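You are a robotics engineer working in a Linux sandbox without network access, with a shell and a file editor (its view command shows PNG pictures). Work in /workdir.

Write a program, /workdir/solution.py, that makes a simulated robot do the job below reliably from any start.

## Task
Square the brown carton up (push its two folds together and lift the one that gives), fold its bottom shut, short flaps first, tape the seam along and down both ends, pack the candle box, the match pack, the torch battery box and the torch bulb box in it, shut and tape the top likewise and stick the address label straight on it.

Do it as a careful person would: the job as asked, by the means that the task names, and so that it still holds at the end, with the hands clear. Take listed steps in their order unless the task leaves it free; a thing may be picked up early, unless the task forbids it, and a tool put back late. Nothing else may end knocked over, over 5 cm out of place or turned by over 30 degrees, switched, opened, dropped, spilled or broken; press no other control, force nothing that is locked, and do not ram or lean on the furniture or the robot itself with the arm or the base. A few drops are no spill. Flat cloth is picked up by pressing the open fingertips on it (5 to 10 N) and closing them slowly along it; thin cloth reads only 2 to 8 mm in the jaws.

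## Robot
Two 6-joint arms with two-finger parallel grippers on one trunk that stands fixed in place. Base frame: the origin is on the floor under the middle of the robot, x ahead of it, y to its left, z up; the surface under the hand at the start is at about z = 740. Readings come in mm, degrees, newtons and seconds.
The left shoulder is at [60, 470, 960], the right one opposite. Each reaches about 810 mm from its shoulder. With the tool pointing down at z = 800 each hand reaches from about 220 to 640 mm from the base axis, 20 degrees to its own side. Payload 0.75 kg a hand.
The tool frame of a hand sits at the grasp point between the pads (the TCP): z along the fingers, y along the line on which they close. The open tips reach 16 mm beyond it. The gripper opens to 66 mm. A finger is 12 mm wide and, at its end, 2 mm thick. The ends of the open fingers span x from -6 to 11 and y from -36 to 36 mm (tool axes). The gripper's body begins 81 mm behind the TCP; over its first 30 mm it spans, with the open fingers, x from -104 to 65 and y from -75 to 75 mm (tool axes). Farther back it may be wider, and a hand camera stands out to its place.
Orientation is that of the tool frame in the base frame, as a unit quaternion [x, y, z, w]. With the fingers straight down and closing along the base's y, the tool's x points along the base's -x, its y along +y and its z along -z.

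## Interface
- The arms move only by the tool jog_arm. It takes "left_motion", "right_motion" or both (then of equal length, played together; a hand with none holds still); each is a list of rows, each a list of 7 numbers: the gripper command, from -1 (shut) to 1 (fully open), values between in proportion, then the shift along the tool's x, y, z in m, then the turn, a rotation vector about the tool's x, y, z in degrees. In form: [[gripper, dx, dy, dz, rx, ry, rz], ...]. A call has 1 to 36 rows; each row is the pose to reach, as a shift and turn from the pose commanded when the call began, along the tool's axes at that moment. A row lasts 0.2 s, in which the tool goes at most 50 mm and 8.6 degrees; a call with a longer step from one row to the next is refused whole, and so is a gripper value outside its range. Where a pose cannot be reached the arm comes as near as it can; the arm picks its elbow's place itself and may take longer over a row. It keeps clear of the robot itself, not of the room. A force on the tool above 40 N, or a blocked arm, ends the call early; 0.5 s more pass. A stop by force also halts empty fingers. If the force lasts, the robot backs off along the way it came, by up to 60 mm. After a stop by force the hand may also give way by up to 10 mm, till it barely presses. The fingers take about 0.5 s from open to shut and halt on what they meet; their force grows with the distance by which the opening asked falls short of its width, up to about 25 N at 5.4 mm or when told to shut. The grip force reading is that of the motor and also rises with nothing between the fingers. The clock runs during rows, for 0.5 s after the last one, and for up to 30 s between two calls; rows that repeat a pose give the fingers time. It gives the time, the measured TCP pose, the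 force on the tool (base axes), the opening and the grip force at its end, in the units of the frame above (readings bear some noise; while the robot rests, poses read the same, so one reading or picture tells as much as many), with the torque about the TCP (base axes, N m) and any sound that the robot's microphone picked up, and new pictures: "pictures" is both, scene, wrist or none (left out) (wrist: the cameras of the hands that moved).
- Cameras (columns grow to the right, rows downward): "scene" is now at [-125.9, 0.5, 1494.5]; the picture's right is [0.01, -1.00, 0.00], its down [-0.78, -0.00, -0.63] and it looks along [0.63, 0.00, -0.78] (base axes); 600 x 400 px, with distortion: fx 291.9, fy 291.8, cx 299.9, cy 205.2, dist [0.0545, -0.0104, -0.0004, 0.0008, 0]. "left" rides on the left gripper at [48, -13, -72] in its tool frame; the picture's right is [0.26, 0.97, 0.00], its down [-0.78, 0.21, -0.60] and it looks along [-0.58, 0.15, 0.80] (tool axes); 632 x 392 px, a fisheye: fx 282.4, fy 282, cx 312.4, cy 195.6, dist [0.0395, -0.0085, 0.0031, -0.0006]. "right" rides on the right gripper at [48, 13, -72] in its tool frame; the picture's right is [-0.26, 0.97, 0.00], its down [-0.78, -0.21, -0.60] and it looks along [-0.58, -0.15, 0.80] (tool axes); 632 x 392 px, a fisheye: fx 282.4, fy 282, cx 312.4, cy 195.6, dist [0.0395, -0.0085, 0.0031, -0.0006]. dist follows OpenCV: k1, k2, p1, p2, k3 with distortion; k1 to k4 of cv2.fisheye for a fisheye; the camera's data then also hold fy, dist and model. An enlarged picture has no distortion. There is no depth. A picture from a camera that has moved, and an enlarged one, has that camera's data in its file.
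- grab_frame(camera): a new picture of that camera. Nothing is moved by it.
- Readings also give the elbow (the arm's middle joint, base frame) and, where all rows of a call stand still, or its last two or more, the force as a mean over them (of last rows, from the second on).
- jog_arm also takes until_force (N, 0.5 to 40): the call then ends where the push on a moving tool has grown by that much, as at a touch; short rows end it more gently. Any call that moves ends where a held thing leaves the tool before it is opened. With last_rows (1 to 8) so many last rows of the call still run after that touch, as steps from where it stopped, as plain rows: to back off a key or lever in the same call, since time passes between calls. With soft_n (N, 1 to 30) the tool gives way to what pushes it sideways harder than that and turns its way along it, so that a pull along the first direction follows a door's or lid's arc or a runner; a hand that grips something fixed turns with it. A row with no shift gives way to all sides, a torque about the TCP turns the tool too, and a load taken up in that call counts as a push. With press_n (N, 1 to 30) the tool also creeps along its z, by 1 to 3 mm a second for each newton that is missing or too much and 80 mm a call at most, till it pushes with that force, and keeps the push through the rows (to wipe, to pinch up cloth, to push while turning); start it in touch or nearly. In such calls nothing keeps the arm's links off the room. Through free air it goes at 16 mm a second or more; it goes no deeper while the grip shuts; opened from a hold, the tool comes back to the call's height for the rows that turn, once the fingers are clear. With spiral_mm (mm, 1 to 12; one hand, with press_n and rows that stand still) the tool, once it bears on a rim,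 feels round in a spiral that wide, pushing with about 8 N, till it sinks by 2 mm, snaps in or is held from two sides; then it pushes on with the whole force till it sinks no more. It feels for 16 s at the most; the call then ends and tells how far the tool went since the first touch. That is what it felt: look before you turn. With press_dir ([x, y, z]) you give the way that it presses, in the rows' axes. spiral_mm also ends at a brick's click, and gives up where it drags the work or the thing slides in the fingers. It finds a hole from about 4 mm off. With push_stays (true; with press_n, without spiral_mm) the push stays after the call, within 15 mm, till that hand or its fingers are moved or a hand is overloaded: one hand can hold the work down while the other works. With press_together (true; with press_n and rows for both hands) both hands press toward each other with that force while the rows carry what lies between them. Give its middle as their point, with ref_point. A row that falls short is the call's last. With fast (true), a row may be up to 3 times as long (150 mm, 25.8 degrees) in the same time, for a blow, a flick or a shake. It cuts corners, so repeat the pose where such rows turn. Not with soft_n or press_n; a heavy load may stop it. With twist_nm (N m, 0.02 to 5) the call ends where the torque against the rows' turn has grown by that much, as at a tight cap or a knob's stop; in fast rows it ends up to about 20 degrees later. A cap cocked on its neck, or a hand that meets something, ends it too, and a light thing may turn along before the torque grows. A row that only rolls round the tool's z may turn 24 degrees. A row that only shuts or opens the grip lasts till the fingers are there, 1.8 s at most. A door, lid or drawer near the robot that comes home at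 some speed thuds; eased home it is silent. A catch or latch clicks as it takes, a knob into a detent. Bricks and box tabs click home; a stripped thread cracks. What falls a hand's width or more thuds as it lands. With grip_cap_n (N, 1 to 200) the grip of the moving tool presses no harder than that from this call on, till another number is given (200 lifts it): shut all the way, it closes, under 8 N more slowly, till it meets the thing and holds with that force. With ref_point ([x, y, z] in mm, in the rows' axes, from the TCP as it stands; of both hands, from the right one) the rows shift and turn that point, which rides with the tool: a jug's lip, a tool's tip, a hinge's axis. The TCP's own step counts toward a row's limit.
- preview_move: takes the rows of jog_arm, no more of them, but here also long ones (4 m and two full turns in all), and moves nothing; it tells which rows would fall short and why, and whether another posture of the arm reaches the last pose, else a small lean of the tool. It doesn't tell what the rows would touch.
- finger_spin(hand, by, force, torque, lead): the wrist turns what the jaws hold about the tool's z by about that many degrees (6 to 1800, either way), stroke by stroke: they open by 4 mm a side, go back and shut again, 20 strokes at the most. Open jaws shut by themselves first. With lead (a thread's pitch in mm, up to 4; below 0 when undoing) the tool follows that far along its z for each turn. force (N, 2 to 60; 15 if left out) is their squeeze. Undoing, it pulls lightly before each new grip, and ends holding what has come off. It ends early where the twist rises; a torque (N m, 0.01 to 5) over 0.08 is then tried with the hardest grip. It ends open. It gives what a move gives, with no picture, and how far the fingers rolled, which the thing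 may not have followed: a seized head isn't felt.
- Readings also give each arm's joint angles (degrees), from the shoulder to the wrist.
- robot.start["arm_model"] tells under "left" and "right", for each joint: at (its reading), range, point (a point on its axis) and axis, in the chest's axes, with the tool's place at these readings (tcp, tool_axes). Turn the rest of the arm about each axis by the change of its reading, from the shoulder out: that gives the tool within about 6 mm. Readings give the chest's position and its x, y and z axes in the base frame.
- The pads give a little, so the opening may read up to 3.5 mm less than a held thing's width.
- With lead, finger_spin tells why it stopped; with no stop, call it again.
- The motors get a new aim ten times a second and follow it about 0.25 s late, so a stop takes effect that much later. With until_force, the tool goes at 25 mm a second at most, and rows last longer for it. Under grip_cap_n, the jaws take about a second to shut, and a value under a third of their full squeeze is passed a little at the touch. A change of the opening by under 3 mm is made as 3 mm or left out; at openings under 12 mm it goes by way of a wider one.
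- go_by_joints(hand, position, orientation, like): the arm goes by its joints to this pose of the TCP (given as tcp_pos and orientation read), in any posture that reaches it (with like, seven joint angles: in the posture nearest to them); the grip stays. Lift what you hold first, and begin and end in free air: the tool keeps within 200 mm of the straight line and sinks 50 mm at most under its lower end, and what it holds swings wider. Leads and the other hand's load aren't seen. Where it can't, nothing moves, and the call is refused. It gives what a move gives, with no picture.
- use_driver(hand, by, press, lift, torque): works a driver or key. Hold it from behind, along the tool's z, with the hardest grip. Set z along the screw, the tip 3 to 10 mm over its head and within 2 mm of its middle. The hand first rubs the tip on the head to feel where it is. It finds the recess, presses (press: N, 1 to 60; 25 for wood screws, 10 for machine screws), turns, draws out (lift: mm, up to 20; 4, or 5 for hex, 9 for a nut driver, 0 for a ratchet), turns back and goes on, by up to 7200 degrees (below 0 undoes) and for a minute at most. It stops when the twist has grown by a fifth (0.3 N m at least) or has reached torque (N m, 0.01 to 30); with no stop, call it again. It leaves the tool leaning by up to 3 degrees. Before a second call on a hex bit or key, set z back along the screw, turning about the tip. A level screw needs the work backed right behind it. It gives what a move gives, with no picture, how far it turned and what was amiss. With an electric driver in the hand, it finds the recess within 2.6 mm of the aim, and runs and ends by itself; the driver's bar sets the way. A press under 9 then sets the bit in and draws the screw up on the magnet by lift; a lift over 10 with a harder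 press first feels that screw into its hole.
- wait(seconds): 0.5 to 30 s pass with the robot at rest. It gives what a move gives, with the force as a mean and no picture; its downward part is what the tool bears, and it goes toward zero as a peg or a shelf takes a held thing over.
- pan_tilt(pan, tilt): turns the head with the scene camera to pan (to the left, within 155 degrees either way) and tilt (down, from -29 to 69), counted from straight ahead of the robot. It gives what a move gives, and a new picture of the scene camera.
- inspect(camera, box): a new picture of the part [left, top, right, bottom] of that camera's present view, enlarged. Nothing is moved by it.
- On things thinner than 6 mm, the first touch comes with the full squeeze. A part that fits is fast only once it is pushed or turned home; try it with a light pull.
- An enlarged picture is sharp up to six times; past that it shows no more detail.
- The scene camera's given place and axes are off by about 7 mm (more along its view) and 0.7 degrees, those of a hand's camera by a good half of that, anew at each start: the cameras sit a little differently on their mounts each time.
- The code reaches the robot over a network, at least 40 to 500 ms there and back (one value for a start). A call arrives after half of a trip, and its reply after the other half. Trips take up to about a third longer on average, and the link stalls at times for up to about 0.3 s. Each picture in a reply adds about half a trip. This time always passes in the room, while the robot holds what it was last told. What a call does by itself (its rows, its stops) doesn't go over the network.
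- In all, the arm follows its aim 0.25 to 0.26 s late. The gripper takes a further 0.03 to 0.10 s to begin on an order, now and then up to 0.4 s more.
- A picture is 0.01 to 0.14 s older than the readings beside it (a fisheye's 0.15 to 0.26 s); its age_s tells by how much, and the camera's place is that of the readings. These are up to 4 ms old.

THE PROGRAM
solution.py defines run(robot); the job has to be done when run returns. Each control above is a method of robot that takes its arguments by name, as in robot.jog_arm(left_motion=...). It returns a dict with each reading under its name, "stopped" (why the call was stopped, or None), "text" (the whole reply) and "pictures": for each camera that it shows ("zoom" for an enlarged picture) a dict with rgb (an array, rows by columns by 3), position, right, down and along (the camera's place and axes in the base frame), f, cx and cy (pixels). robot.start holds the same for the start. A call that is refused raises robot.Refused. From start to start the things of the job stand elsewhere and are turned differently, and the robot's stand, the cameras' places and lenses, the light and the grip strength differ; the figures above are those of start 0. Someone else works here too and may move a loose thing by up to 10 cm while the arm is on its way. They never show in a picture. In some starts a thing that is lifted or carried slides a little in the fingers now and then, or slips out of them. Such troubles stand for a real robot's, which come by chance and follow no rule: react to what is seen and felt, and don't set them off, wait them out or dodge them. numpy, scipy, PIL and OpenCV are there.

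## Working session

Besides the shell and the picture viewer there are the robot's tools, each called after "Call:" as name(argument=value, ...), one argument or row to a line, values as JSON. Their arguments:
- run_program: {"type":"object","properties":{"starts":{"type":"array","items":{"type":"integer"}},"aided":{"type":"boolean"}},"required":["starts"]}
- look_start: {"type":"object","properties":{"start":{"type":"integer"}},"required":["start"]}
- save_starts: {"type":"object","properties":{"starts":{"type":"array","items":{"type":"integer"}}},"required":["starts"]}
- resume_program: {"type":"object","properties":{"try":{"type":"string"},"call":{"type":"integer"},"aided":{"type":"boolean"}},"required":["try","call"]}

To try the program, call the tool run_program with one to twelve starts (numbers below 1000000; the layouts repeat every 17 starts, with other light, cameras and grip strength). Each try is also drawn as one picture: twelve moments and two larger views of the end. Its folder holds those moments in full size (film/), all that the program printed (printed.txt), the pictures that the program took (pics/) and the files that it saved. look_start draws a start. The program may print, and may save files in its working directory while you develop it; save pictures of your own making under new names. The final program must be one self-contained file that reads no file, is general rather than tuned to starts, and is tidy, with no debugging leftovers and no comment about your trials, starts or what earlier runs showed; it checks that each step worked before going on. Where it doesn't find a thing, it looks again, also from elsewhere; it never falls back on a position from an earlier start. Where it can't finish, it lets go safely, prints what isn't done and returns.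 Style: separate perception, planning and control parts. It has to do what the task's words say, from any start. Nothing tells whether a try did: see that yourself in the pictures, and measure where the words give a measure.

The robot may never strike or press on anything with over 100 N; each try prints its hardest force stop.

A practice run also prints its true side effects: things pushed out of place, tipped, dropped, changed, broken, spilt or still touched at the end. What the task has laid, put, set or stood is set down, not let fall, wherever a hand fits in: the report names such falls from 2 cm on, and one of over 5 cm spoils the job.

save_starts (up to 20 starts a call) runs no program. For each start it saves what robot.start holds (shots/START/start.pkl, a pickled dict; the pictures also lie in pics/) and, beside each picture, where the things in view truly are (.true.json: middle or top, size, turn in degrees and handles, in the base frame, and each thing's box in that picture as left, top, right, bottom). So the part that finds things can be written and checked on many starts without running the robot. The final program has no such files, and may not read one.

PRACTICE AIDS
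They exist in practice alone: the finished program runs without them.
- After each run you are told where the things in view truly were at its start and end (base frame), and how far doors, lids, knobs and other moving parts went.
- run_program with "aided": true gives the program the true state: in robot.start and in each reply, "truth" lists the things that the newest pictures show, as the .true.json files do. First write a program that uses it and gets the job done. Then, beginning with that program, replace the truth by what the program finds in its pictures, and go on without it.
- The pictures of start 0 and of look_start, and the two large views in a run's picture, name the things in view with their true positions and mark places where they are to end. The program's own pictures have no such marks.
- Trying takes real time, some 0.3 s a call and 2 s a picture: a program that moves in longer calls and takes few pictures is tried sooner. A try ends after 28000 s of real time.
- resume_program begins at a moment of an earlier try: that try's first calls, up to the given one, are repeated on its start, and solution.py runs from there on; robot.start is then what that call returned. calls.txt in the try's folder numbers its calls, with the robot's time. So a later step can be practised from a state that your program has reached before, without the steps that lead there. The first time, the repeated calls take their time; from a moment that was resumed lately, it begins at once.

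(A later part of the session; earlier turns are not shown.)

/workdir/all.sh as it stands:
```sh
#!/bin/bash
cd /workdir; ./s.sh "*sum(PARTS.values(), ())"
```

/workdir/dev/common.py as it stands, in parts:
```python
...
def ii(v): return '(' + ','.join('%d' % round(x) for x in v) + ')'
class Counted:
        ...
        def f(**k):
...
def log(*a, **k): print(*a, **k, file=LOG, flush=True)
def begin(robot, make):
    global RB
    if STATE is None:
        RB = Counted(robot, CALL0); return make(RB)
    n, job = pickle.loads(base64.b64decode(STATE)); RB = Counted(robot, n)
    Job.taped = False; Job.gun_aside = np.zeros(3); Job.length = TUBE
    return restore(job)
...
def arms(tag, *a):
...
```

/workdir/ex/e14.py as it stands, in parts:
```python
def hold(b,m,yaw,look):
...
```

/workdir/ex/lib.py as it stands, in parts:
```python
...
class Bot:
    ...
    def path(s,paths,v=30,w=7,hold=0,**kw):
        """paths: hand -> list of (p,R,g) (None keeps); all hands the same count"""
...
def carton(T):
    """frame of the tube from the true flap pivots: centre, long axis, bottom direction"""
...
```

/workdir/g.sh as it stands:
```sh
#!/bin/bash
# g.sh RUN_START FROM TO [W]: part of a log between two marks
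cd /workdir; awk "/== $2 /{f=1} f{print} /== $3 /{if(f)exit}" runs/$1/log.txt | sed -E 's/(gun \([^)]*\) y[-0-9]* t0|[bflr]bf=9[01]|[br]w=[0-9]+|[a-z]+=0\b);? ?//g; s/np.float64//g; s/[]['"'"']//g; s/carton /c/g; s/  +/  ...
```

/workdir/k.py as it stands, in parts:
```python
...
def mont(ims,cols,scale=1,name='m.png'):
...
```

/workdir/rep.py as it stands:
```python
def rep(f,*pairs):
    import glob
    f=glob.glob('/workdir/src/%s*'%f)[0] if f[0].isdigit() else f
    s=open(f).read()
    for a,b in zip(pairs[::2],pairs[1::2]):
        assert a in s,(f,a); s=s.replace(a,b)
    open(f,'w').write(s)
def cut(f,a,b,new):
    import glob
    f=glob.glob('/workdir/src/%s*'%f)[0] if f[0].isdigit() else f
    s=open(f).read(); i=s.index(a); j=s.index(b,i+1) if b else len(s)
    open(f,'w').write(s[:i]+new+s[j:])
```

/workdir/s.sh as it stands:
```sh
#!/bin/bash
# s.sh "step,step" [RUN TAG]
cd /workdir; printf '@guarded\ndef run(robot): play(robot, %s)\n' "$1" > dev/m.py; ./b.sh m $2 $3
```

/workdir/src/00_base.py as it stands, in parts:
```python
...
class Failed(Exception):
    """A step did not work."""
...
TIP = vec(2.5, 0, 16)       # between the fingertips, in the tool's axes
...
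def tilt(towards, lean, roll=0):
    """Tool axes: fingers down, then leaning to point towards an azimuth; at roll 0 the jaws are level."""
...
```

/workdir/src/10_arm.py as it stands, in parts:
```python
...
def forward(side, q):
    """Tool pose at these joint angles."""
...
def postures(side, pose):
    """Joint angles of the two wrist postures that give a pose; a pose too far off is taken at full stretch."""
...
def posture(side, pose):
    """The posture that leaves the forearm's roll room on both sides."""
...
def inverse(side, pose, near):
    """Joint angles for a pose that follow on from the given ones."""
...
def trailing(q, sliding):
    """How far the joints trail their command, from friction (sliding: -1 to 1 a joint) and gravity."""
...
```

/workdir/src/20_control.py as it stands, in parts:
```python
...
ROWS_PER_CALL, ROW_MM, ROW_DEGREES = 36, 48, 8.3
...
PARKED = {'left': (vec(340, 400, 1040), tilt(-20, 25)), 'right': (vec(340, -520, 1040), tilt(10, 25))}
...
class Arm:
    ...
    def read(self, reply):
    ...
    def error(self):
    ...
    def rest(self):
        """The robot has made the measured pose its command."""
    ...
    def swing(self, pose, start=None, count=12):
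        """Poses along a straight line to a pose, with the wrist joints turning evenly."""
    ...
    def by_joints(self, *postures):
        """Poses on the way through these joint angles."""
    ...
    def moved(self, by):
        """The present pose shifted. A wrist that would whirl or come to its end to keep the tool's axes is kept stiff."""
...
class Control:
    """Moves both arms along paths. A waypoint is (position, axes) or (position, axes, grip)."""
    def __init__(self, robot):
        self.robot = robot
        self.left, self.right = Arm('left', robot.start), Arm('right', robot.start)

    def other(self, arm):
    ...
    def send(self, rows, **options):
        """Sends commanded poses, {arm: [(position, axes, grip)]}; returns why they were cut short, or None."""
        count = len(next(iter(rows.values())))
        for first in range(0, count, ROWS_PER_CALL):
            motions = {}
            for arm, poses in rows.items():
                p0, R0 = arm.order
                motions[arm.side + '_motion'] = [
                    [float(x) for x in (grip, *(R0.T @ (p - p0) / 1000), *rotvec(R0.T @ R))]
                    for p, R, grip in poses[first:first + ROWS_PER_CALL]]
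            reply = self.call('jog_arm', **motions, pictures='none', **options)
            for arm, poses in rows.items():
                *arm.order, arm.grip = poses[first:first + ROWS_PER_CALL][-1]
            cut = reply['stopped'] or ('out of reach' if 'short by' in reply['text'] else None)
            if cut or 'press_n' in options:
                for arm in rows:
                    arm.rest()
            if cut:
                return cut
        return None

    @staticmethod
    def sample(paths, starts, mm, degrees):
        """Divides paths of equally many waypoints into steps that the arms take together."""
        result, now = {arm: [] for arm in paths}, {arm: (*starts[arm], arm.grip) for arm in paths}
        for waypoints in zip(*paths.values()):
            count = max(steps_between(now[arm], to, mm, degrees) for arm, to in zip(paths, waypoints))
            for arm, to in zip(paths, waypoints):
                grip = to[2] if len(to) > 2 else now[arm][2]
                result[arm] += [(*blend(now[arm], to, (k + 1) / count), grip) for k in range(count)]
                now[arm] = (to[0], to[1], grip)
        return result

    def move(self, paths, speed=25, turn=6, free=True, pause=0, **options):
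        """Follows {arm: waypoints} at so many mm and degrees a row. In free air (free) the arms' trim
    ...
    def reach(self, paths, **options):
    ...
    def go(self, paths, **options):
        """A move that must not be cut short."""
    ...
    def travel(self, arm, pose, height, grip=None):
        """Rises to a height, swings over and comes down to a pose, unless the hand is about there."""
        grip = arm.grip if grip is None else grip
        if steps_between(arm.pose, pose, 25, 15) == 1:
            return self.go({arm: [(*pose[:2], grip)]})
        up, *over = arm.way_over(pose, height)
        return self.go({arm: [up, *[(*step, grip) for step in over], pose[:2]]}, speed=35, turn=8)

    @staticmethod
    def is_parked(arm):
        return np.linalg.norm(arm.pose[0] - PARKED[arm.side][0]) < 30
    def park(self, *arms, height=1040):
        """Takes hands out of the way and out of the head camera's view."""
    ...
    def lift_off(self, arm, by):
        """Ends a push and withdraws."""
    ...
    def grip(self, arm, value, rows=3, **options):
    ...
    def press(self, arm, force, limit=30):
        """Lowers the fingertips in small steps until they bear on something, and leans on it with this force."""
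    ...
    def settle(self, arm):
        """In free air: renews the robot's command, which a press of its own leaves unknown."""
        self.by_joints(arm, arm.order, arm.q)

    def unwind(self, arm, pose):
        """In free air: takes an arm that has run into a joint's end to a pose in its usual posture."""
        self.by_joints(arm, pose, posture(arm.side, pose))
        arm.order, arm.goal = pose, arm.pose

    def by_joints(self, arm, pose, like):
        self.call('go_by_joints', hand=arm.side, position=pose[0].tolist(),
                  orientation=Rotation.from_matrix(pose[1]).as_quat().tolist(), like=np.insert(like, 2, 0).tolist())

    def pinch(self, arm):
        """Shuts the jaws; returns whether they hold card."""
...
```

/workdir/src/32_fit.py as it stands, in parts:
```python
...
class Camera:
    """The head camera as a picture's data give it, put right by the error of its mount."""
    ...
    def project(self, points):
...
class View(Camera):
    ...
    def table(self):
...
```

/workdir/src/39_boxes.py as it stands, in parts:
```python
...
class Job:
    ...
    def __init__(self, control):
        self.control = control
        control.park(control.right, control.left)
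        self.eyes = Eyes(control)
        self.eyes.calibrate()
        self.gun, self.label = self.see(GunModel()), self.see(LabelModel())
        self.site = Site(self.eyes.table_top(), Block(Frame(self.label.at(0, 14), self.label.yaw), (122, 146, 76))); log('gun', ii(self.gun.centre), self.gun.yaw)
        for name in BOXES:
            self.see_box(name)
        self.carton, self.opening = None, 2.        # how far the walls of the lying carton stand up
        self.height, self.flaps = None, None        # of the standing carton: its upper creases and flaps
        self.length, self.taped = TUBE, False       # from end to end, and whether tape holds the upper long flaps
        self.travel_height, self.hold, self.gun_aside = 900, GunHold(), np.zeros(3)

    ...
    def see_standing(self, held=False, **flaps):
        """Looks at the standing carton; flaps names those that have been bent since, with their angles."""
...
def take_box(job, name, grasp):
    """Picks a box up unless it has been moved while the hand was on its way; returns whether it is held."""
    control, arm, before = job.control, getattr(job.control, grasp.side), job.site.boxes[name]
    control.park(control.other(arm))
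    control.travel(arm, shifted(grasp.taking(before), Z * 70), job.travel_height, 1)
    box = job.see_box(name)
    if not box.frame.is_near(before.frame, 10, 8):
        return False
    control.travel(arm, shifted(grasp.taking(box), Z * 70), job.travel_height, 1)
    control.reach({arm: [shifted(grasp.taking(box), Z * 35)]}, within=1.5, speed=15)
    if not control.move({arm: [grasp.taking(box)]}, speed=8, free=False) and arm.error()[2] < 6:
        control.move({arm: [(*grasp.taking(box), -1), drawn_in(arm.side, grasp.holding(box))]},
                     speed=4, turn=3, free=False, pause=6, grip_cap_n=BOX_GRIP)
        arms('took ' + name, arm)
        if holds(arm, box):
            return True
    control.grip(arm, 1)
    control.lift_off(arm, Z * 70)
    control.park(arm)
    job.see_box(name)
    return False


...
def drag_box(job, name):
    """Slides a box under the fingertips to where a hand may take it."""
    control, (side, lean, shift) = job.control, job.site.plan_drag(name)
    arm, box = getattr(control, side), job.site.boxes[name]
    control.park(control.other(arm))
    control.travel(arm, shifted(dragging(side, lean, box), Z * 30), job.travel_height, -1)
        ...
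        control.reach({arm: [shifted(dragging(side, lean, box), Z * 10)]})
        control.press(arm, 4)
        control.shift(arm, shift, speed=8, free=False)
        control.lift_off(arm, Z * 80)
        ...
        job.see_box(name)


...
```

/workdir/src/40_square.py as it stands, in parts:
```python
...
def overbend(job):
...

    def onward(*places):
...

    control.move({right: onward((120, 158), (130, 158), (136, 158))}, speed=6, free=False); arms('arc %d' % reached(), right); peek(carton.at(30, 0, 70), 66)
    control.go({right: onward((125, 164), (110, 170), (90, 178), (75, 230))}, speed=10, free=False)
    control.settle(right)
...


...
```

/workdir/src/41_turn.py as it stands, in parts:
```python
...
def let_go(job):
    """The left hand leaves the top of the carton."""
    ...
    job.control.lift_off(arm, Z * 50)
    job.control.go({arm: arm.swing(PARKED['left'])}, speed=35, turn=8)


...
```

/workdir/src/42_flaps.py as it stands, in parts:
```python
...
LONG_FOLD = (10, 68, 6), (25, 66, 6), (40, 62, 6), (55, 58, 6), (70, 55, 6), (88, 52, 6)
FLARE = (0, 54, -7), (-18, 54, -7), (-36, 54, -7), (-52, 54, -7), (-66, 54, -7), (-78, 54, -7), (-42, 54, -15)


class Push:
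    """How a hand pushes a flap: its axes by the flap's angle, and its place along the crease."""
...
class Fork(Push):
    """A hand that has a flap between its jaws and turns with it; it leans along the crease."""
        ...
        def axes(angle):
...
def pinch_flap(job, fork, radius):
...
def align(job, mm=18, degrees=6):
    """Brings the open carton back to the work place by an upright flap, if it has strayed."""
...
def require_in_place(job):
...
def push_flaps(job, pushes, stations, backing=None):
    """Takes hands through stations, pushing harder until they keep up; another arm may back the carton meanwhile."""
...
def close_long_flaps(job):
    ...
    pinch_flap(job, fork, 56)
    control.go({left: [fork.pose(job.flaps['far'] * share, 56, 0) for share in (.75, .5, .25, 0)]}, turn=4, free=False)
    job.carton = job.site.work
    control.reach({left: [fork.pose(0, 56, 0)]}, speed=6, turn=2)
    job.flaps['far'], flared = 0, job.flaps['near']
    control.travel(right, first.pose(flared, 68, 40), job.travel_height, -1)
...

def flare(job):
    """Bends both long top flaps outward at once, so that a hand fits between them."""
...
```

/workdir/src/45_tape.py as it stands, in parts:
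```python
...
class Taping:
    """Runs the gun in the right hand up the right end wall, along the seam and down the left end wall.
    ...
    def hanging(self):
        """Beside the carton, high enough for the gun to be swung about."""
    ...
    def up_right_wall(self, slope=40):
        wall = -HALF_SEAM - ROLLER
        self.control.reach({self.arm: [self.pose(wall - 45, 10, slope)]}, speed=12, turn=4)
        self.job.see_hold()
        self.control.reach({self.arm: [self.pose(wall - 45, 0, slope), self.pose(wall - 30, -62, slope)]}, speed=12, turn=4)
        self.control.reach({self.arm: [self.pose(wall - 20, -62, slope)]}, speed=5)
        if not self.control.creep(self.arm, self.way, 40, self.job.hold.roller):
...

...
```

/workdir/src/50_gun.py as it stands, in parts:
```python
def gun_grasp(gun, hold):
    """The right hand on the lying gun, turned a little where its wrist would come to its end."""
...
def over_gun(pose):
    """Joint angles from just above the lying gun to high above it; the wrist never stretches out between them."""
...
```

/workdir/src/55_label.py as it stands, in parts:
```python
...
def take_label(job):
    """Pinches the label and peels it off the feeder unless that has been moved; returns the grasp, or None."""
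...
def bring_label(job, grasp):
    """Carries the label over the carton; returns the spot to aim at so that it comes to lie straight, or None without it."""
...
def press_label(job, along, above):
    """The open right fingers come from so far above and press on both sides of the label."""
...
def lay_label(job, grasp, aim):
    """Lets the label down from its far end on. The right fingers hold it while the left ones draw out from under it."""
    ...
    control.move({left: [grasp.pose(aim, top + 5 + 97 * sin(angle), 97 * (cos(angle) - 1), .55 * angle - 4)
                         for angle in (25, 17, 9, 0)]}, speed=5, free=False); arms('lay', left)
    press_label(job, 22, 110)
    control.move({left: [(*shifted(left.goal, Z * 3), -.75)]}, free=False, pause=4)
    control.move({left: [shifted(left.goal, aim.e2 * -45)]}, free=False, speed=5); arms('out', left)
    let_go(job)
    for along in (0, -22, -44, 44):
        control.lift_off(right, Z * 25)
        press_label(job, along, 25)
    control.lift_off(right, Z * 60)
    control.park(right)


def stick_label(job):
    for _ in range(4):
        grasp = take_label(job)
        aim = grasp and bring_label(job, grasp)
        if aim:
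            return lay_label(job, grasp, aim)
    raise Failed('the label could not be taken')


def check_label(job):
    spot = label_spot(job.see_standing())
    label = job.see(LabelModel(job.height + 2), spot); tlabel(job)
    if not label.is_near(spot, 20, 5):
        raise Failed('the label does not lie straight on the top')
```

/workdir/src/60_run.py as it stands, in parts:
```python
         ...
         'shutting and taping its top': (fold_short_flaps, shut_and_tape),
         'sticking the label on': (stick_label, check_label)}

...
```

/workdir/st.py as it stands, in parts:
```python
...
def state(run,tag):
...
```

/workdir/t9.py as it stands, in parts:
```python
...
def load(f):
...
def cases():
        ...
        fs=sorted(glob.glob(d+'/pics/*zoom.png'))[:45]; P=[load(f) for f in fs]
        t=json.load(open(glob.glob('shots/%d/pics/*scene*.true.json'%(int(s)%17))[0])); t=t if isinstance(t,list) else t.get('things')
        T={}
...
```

View /workdir/m.png

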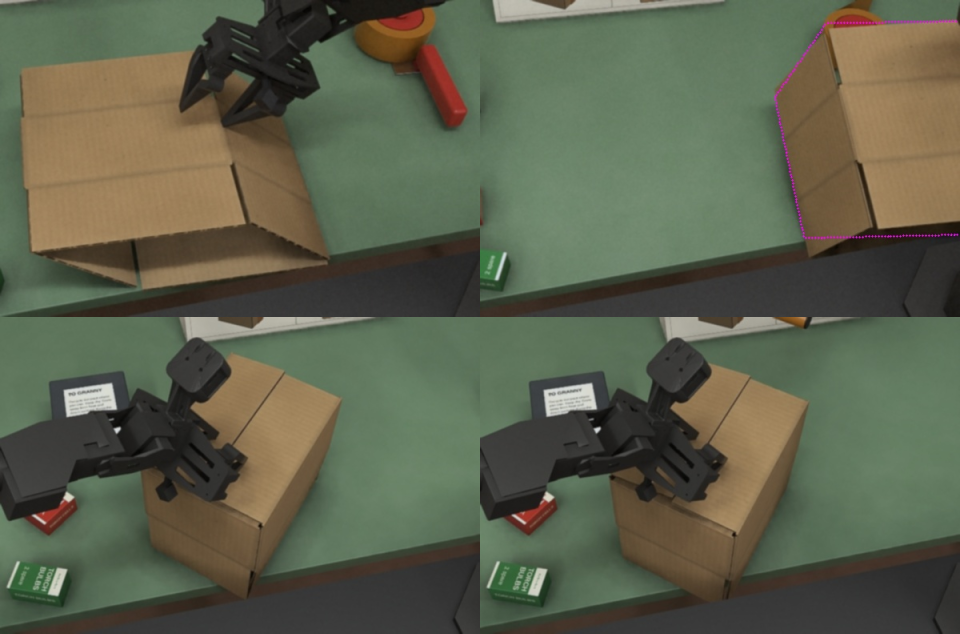

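```bash
cd /workdir && for s in 17 20 21 23 30 32 33; do grep -B1 "== square_up" runs/104_start$s/log.txt | head -1 | grep -o "see carton ([^)]*)\|lw=[0-9]*" | tr '\n' ' '; done; echo; ./g.sh 104_start23 close_long_flaps XX 150 | sed -n '2,12p'; ./g.sh 104_start30 stand_up2 XX 190 | head -14; awk '/== close_long_flaps2/{f=1} f' runs/104_start33/log.txt | grep -B12 -m1 OOPS | cut -c1-170;  python3 - <<'E'
exec(open('k.py').read())
import os
fs=['runs/104_start23/s0399.jpg','runs/104_start30/s0678.jpg']+sorted(f for f in glob.glob('runs/104_start33/s*.jpg') if 850<int(f[-8:-4])<872)[:4]
print(fs)
mont([cv2.imread(f)[...,::-1] for f in fs if os.path.exists(f)],3,.65)
E
```

```text
see carton (386,-218,-89,82,0) see carton (386,-230,-90,80,0) see carton (375,-239,-80,81,0) see carton (379,-209,-78,82,0) see carton (365,-214,-92,84,0) see carton (377,-206,-91,82,0) see carton (382,-162,-77,82,0) 
 #379 see tape gun (507,-630,-18) q0.58 0.03 | (506,-634,769) -17.0 t0
-24.2 19.8 131.1 159.5 13.3 15.8
#385 gun r p(469,-633,765) e(5,3,-1) F(-4,2,4) w21.8
#388 gun r p(604,-349,1143) e(0,-7,0) F(-17,0,-12) w21.8
 -0.6 23.1 54.6 41. 76.5 -45.7
 #389 see c(407,-182,-40,1,88,88,90,90,3) q0.64 0.04 | c(355,-247,870) y-40 t90; ftf=10; lbf=94; lw=89; gun (609,-360,1103) y122 t93; rbf=94
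 #391 see c(407,-182,-40,1,88,88,90,90,3) q0.65 0.04 | c(355,-247,870) y-40 t90; ftf=10; lbf=94; lw=89; gun (609,-360,1103) y122 t93; rbf=94
#392 lean 18 l p(360,-148,938) e(-2,2,0) F(-4,5,19) w49.6
 #395 see tape gun (-182,-6,45) q0.83 0.09 | (641,-379,1010) 135.0 t93
 !#396 stopped in row 7 (right hand): the force on the tool passed its limit at 40 N (the readings are from after the 
OOPS #398 an arm did not get to its place < reach:362 < up_right_wall:2010 < lay_strip:2183 < attempt:2352
== stand_up2 @656
 #659 see c(363,-179,-42,-2,-4,-4,-1,-2,0) q0.99 0.01 | btf=1; c(411,-118,792) y-42 t90; lw=88; 
#664 pinch l p(389,-92,910) e(-2,-1,-2) F(0,-3,3) w2.3
 (0,54,-7) 330, 330 ((1,4,1), 0), ((-2,-10,-2), 0) btf=-7 c(404,-123,792) y-42 t90 lw=88
 (-18,54,-7) 327, 316 ((1,-1,-3), -1), ((-3,-6,-1), -4) btf=-25 c(407,-118,793) y-42 t90 ftf=-18 lw=88
 (-36,54,-7) 318, 336 ((1,1,2), 2), ((0,-3,-2), 4) btf=-36 c(411,-118,792) y-43 t90 ftf=-38 lw=88
 (-52,54,-7) 329, 342 ((2,-2,0), 5), ((-2,-2,-3), 7) btf=-57 c(411,-117,792) y-43 t90 ftf=-56 lw=88
 (-66,54,-7) 316, 334 ((0,0,-2), 6), ((-1,-1,5), 18) btf=-68 c(414,-113,800) y-43 t93 ftf=-72 lw=88
 !#677 stopped in row 3 (left hand): the force on the tool passed its limit at 44 N (the readings are from after the 
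OOPS #677 a move was cut short: stopped in row 3 (left hand): force at 44 N (the readings are from after the stop); the < go:368 < track:398 < push_flaps:1802 < flare:1952
 #678 oops btf=-68; c(431,-105,818) y-43 t99; ftf=-88; lw=88
 #685 see c(408,-136,-43,-2,-6,-4,-39,0,0) q0.74 0.02 | btf=-37; c(458,-77,792) y-43 t90; 
 #687 see c(408,-136,-43,-2,-14,-4,-40,9,0) q0.74 0.01 | btf=-37; c(458,-77,792) y-43 t90; ftf=-46; rbf=89; 
#692 pinch r p(500,-215,907) e(1,0,0) F(8,3,7) w2.7
   roll 128 -65 -40 -> 122.2 -57.3 y 3.7 (-5,14,-7) w 22.3
   #847 [] btf=90; carton (405,-134,792) y-43 t90; fbf=90; ftf=90; lbf=89; ltf=93; lw=90; gun (218,-69,924) y-42 t91; rtf=94; rw=90
   #853 see carton (352,-192,-44,1,88,88,90,90,0) q1.00 0.01 | btf=90; bw=90; carton (405,-134,792) y-43 t90; ftf=90; gun (538,-376,1098) y131 t91; rtf=94; rw=90
gaps None 0.0 1.0
gaps left 0.0 1.0
  !#857 stopped in row 3 (right hand): the held thing left the tool; the commanded pose is now the measured one []
#859 laid r p(466,-572,778) e(14,0,9) F(-6,0,4) w0.0
   #862 see tape gun (503,-573,-23) q0.00 0.69 | (744,-755,767) 115.0 t176
   #864 see tape gun (420,-225,-55) q0.12 0.00 | (742,-755,767) 115.0 t174
   #868 see tape gun (747,-758,89) q0.13 0.07 | None
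   #872 see tape gun (416,-229,-55) q0.13 0.00 | None
   #877 see tape gun (746,-761,90) q0.23 0.04 | None
OOPS #878 the tape gun was not found < find:1062 < see:1263 < lay_gun:2165 < shut_and_tape:2221
['runs/104_start23/s0399.jpg', 'runs/104_start30/s0678.jpg', 'runs/104_start33/s0853.jpg', 'runs/104_start33/s0854.jpg', 'runs/104_start33/s0855.jpg', 'runs/104_start33/s0862.jpg']
```

View /workdir/m.png

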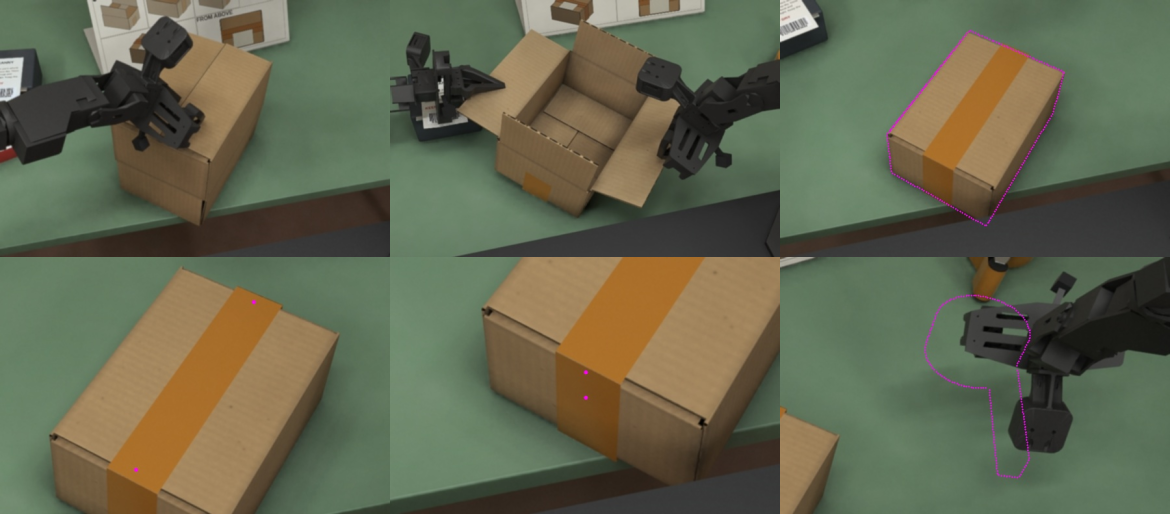

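```bash
cd /workdir && cat runs/104_start33/printed.txt | head -5; python3 - <<'E'
exec(open('st.py').read())
ims=[]
for s in range(17):
    f=glob.glob('shots/%d/pics/*scene*.true.json'%s)[0]; t=json.load(open(f)); t=t if isinstance(t,list) else t.get('things')
    if s==0: print([x['name'] for x in t])
    d=json.load(open('shots/%d/pics/000_scene.json'%s)); d={k:(np.array(v) if isinstance(v,list) else v) for k,v in d.items()}; d['rgb']=cv2.imread('shots/%d/pics/000_scene.png'%s)[...,::-1]
    c=Camera(d,np.zeros(6)); G=np.array([[(x,y,740) for y in np.arange(400,-900,-6)] for x in np.arange(1000,150,-6)],float); u=np.float32(c.project(G)); im=cv2.remap(np.ascontiguousarray(d['rgb']),u[...,0],u[...,1],1)
    for x in (600,700,800): im[(1000-x)//6,::3]=255,0,255
    for y in (-200,-400): im[::3,(400-y)//6]=255,0,255
    ims.append(cv2.putText(im,str(s),(2,14),0,.5,(255,255,0),1))
mont(ims,5,1.1)
job=state('104_start33','close_long_flaps2'); arm=job.control.right
arm.q=postures('right',Taping(job).hanging())[0]; arm.goal=arm.pose=forward('right',arm.q)
pose=gun_grasp(job.gun,job.hold); low,high=over_gun(pose)
rows=Control.sample({arm:arm.by_joints(high,low)},{arm:arm.pose},20,5)[arm]
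for k in range(0,len(rows),4): r=rows[k]; print(k,ii(r[0]),ii(r[0]+r[1]@job.hold.roller),ii(postures('right',r)[0]))
E
```

```text
['brown carton', 'candle box', 'brown carton inside', 'match pack', 'torch battery box', 'torch bulb box', 'address label', 'brown carton back bottom flap', 'brown carton back wall', 'brown carton back top flap', 'brown carton front bottom flap', 'brown carton left bottom flap', 'brown carton left wall', 'label feeder', 'brown carton front top flap', 'brown carton left top flap']
0 (540,-369,1143) (489,-336,965) (0,12,67,31,80,-42)
4 (538,-406,1122) (487,-396,941) (-1,10,71,21,78,-40)
8 (533,-444,1106) (482,-458,926) (-1,8,75,11,75,-38)
12 (523,-492,1093) (470,-537,919) (-2,5,80,-1,72,-36)
16 (502,-563,1089) (446,-656,936) (-4,1,88,-21,66,-32)
20 (481,-620,1102) (424,-755,984) (-5,-3,97,-40,61,-28)
24 (462,-658,1123) (412,-825,1052) (-6,-7,105,-60,55,-24)
28 (450,-675,1145) (417,-859,1125) (-8,-11,113,-80,50,-21)
32 (443,-672,1158) (437,-858,1187) (-9,-15,122,-99,45,-17)
36 (455,-660,1132) (478,-838,1190) (-10,-13,127,-114,41,-14)
40 (476,-650,1075) (528,-818,1141) (-10,-7,130,-123,39,-13)
44 (489,-635,1013) (571,-792,1077) (-10,0,133,-133,38,-12)
48 (490,-618,947) (603,-758,1001) (-10,6,136,-143,36,-10)
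52 (479,-597,881) (618,-719,915) (-10,13,139,-152,35,-9)
56 (455,-574,817) (614,-674,824) (-10,19,142,-162,33,-8)
```

View /workdir/m.png

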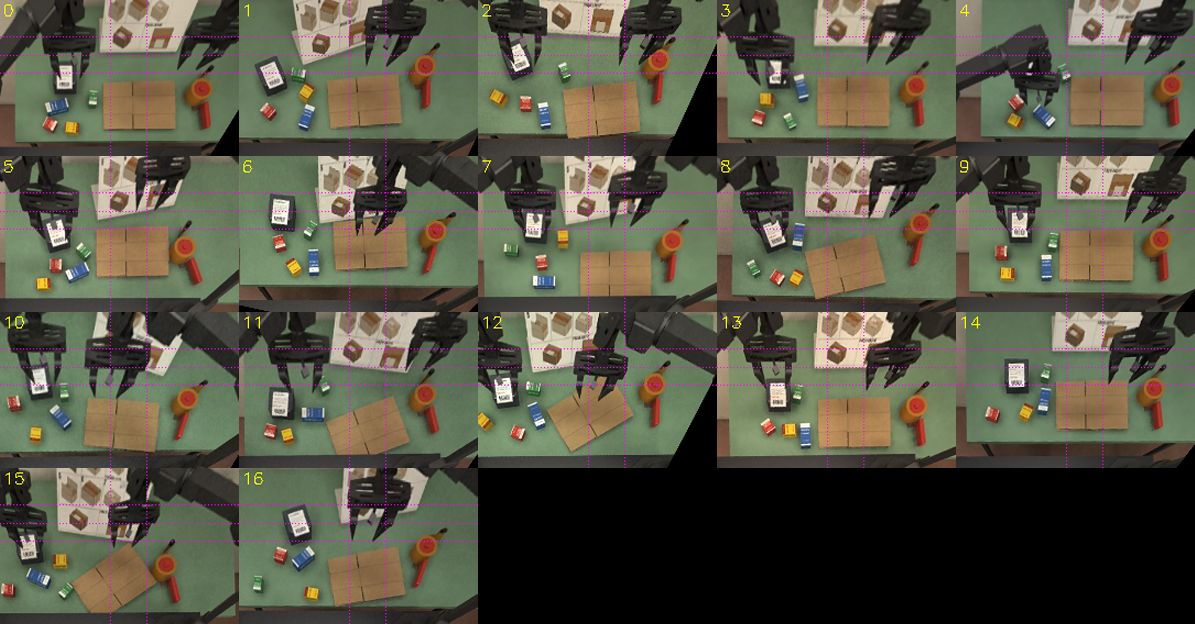

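```bash
cd /workdir && for s in 17 20 21 23 30 32 33; do echo -n "$s: "; grep "^work" runs/104_start$s/log.txt | cut -c1-16 | tr '\n' ' '; grep -B1 "== close_long" runs/104_start$s/log.txt | grep -o "see carton ([^)]*)" | cut -c11-26| tr '\n' ' '; echo; done; ./g.sh 104_start23 fold_short_flaps close_long_flaps 140 | head -34
```

```text
17: work [ 355. -190  (359,-197,-42,1 
20: work [ 355. -190  (354,-192,-42,0 
21: work [ 355. -190  (364,-188,-42,2  (415,-116,-50,0 
23: work [ 384. -190  (408,-182,-40,1  (396,-184,-40,1 
30: work [ 355. -190  (351,-189,-43,1 
32: work [ 355. -190  (351,-192,-43,0  (356,-187,-42,0 
33: work [ 355. -190  (359,-191,-42,-  (350,-192,-43,1 
== fold_short_flaps @286
 #288 see c(386,-222,-31,2,88,88,-3,-2,0) q0.93 0.02 | bbf=-1; c(342,-293,871) y-32 t90; fbf=-1; lw=87; rbf=94; 
#291 pinch r p(341,-292,989) e(1,2,0) F(0,0,4) w2.5
 #295 see c(384,-191,-44,2,88,88,-2,-3,1) q0.94 0.02 | bbf=-1; c(326,-248,871) y-45 t90; fbf=-1; lw=87; rbf=94; 
 #298 see c(384,-191,-44,2,88,88,-2,-3,1) q0.96 0.02 | bbf=-1; c(326,-248,871) y-45 t90; fbf=-1; lw=87; rbf=94; 
#304 pinch l p(404,-91,986) e(-1,1,-5) F(-6,11,1) w2.5
 #310 see c(387,-192,-43,1,88,88,-5,-1,3) q0.96 0.02 | bbf=-1; c(325,-249,872) y-44 t88; fbf=-1; lbf=84; lw=87; rbf=94; 
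 (-7,68,6) 330 ((-1,0,-1), -5), ((0,0,2), -4) bbf=-2 c(329,-248,872) y-43 t87 lbf=84 lw=87 rbf=94
 (10,68,6) 330 ((1,2,1), 6), ((0,0,5), -5) c(331,-250,876) y-43 t88 fbf=10 lbf=85 lw=88 rbf=94
 (25,66,6) 319 ((2,-1,0), 6), ((2,6,5), -4) c(345,-247,872) y-41 t86 fbf=15 lbf=85 lw=88 rbf=94
 (40,62,6) 323 ((0,-2,-1), 2), ((4,12,5), -4) c(355,-245,871) y-39 t86 fbf=21 lbf=85 lw=88 rbf=94
 (55,58,6) 331 ((-1,-2,0), 3), ((6,19,5), -2) c(366,-241,871) y-38 t86 fbf=26 lbf=85 lw=89 rbf=94
 (70,55,6) 338 ((-2,4,4), 12), ((6,19,5), -1) c(365,-242,871) y-38 t86 fbf=48 lbf=87 lw=89 rbf=94
 (88,52,6) 358 ((-2,2,1), 12), ((4,10,5), -1) bbf=-2 c(357,-251,870) y-39 t86 fbf=81 ftf=6 lbf=89 lw=91 rbf=94
 press 6 6.9 (373,-215,925) (2,5,12) (-2,-2,20)
#332 lean 12 r p(364,-221,938) e(-1,-1,0) F(1,-2,12) w0.0
 #335 see c(408,-182,-40,0,88,88,90,2,10) q0.91 0.01 | bbf=-1; c(354,-249,870) y-40 t88; ftf=9; lw=91; rbf=94; 
 (-10,68,6) 330 ((3,12,0), 0) c(353,-249,870) y-40 t88 ftf=9 lw=91 rbf=94
 (10,68,6) 291 ((-2,-7,-3), -2) bbf=7 c(353,-249,870) y-40 t88 ftf=9 lw=90 rbf=94
 (25,66,6) 267 ((-1,3,-1), 2) bbf=12 c(351,-251,869) y-40 t89 ftf=12 lw=90 rbf=94
 (40,62,6) 286 ((3,7,4), 4) bbf=22 c(351,-252,869) y-40 t89 ftf=13 lw=89 rbf=94
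 (40,62,6) 350 ((1,1,1), 8) bbf=30 c(351,-252,869) y-40 t89 ftf=14 lw=89 rbf=94
 (55,58,6) 358 ((-2,-3,-2), 9) bbf=51 c(351,-252,869) y-39 t89 ftf=14 lw=89 rbf=94
 (70,55,6) 329 ((-2,-3,-2), 9) bbf=69 c(351,-252,869) y-39 t89 ftf=14 lw=89 rbf=94
 (88,52,6) 304 ((-3,-4,0), 10) bbf=86 c(351,-252,869) y-39 t89 ftf=14 lw=89 rbf=94
 press 4 6.8 (394,-142,926) (-2,-2,5) (-3,5,12)
#357 lean 5 l p(387,-133,938) e(-1,0,0) F(2,-4,10) w0.0
#357 pressed l p(387,-133,938) e(-1,0,0) F(2,-4,10) w0.0 | r p(360,-219,934) e(-5,1,-3) F(-1,0,10) w0.0
-37.2 20.1 186.2 -10.5 -50.7 181.3
 #358 see c(404,-187,-40,0,88,88,90,90,1) q0.58 0.04 | c(351,-252,869) y-39 t89; ftf=14; lw=89; rbf=94
 #360 see c(404,-187,-40,0,88,88,90,90,1) q0.58 0.04 | c(351,-252,869) y-39 t89; ftf=14; lw=89; rbf=94
 #363 see c(404,-187,-40,0,88,88,90,90,1) q0.58 0.04 | c(351,-252,869) y-39 t89; ftf=14; lw=89; rbf=94
 #367 see c(404,-187,-40,0,88,88,90,90,6) q0.92 0.02 | c(351,-252,869) y-39 t89; ftf=14; lw=89; rbf=94
 press 1 3.0 (368,-160,926) (0,-3,4) (5,-9,11)
```

```bash
cd /workdir && grep -B3 -A1 "OOPS #891" runs/104_start32/log.txt | cut -c1-200; grep grasp runs/104_start32/log.txt; python3 - <<'E'
from rep import *
rep('20',"""            if cut or 'press_n' in options:
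                for arm in rows:
                    arm.rest()
            if cut:
                return cut
        return None
""","""            if cut or 'press_n' in options:
                for arm in rows:
                    arm.rest()
            if reply['stopped'] and len(rows) == 1:
                self.restore(self.other(*rows))
            if cut:
                return cut
        return None

    def restore(self, arm):
        \"\"\"A stop also makes the idle arm's measured pose its command; it is given back its own, and so its push.\"\"\"
        order, arm.order = (*arm.order, arm.grip), arm.reading
        if not self.restoring:
            self.restoring = True
            try:
                self.send(self.sample({arm: [order]}, {arm: arm.order}, ROW_MM, ROW_DEGREES))
            finally:
                self.restoring = False
""","""        self.robot = robot
""","""        self.robot, self.restoring = robot, False
""","""        return self.go({arm: [up, *[(*step, grip) for step in over], pose[:2]]}, speed=35, turn=8)
""","""        self.go({arm: [up, *[(*step, grip) for step in over], pose[:2]]}, speed=35, turn=8)
        if abs(arm.trim[:3]).max() > .7:
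            self.settle(arm)
""","""            return self.go({arm: [(*pose[:2], grip)]})
""","""            self.go({arm: [(*pose[:2], grip)]})
            return
""","""        \"\"\"In free air: renews the robot's command, which a press of its own leaves unknown.\"\"\"
        self.by_joints(arm, arm.order, arm.q)
""","""        \"\"\"In free air: renews the robot's command, which a press of its own or a row that falls short leaves unknown.\"\"\"
        order = forward(arm.side, inverse(arm.side, arm.goal, arm.q) - arm.offsets + trailing(arm.q, arm.sliding)); log('  settle', arm.side, ii(arm.trim * 10))
        with suppress(self.robot.Refused):
            self.by_joints(arm, order, arm.q)
""","""        self.by_joints(arm, pose, posture(arm.side, pose))
        arm.order, arm.goal = pose, arm.pose
""","""        self.by_joints(arm, pose, posture(arm.side, pose))
""","""like=np.insert(like, 2, 0).tolist())
""","""like=np.insert(like, 2, 0).tolist())
        arm.order, arm.goal, arm.trim = pose, arm.pose, np.zeros(6)
""")
rep('39',"control.press(arm, 4)","control.press(arm, 9)")
rep('40',"onward((125, 164), (110, 170), (90, 178), (75, 230))}, speed=10","onward((125, 158), (112, 158), (100, 159), (88, 163), (85, 240))}, speed=8")
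rep('42',"""FLARE = (0, 54, -7), (-18, 54, -7), (-36, 54, -7), (-52, 54, -7), (-66, 54, -7), (-78, 54, -7), (-42, 54, -15)
""","""FLARE = (0, 54, -7), (-16, 54, -7), (-31, 54, -7), (-45, 54, -7), (-58, 54, -6), (-70, 54, -5), (-78, 54, -5), (-42, 54, -15)
""","""    control.reach({left: [fork.pose(0, 56, 0)]}, speed=6, turn=2)
""","""    control.reach({left: [fork.pose(0, 55 + sag)]}, speed=6, turn=2)
""","""    control.go({left: [fork.pose(job.flaps['far'] * share, 56, 0) for share""","""    sag = min(0, left.error()[2])
    control.go({left: [fork.pose(job.flaps['far'] * share, 56) for share""")
cut('42','def flare(job):',None,'''def bend_out(job):
    """Bends both long top flaps outward at once. The left jaws turn with theirs at first, and then open
    and push it on with one finger, so that the hand stays above what stands on the table."""
    control, left, right = job.control, job.control.left, job.control.right
    fork = Fork(job, left, 'far', 45, -25)
    finger = Push(job, left, 'far', lambda _: fork.axes(-45), -25)
    finger.tip = TIP - 12 * Y
    push = Push(job, right, 'near', lambda _: tilt(job.carton.yaw + 90, 25), -22)
    control.park(right)
    pinch_flap(job, fork, 54)
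    require_in_place(job)
    control.go({left: [fork.pose(0, 54)]}, turn=4, free=False)
    control.travel(right, push.pose(0, 54, -35), job.travel_height, -1)
    push_flaps(job, [push, fork], FLARE[:4])
    try:
        control.go({left: [(*finger.pose(-45, 54, -3), 24 / 33 - 1)]}, speed=4, free=False)
        push_flaps(job, [push, finger], FLARE[4:])
    finally:
        job.flaps.update(near=-38, far=-38)
    control.go({right: [push.pose(-30, 100, -25), push.pose(-20, 150, -25)],
                left: [(*fork.pose(-40, 105), .3), fork.pose(-10, 140)]}, speed=15)
    control.park(left)


def flare(job):
    """Opens the top so far that a hand fits between the long flaps."""
    for _ in range(3):
        align(job)
        if max(job.flaps['near'], job.flaps['far']) < -24:
            return
        bend_out(job)
        job.see_standing()
    raise Failed('the top flaps did not stay open')
''')
rep('45',"""[self.pose(wall - 45, 10, slope)]}""","""[self.pose(wall - 32, 10, slope)]}""",
"""[self.pose(wall - 45, 0, slope), self.pose(wall - 30, -62, slope)]""","""[self.pose(wall - 32, 0, slope), self.pose(wall - 27, -62, slope)]""","wall - 20, -62","wall - 18, -62")
rep('50',"""                return
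            control.park(arm)
""","""                return
            control.grip(arm, .6)
            control.park(arm)
""")
rep('41',"""    job.control.go({arm: arm.swing(PARKED['left'])}, speed=35, turn=8)
""","""    if job.control.move({arm: arm.swing(PARKED['left'])}, speed=35, turn=8):
        job.control.move({arm: [arm.moved(Z * 60)]})
        job.control.unwind(arm, PARKED['left'])
""")
rep('55',"""    let_go(job)
    for along in (0, -22, -44, 44):
        control.lift_off(right, Z * 25)
        press_label(job, along, 25)
    control.lift_off(right, Z * 60)
    control.park(right)


def stick_label(job):
    for _ in range(4):
        grasp = take_label(job)
        aim = grasp and bring_label(job, grasp)
        if aim:
            return lay_label(job, grasp, aim)
    raise Failed('the label could not be taken')
""","""    let_go(job)


def stick_label(job):
    for _ in range(5):
        if job.labelled:
            return
        grasp = take_label(job)
        aim = grasp and bring_label(job, grasp)
        if aim:
            lay_label(job, grasp, aim)
    raise Failed('the label could not be taken')


def smooth_label(job):
    control, arm = job.control, job.control.right
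    for along in (0, -22, -44, 44):
        control.lift_off(arm, Z * 25)
        press_label(job, along, 25)
    control.lift_off(arm, Z * 60)
    control.park(arm)
""","""arms('lay', left)
""","""arms('lay', left)
    job.labelled = True
""")
rep('39',"""        self.travel_height, self.hold,""","""        self.labelled = False
        self.travel_height, self.hold,""")
rep('60',"(stick_label, check_label)","(stick_label, smooth_label, check_label)")
E
sed -i 's/Job.taped = False;/Job.taped = Job.labelled = Control.restoring = False;/' dev/common.py
./all.sh
```

```text
#887 lean 10 r p(395,-183,864) e(0,0,0) F(6,7,16) w49.2
#889 out l p(303,-98,860) e(1,0,0) F(4,-12,-7) w8.0
  !#891 None ["left hand out of reach, approached as far as the arm can: row 9 (row 9: the arm can't take that pose from this posture; short by 16.0 mm and"]
OOPS #891 a move was cut short: out of reach < go:368 < let_go:1641 < lay_label:2310 < stick_label:2323
   #892 [oops] bbf=90; btf=90; bw=89; carton (411,-126,792) y-42 t90; fbf=90; ftf=90; lbf=89; ltf=91; rtf=92; rw=90
grasp 0 20
```

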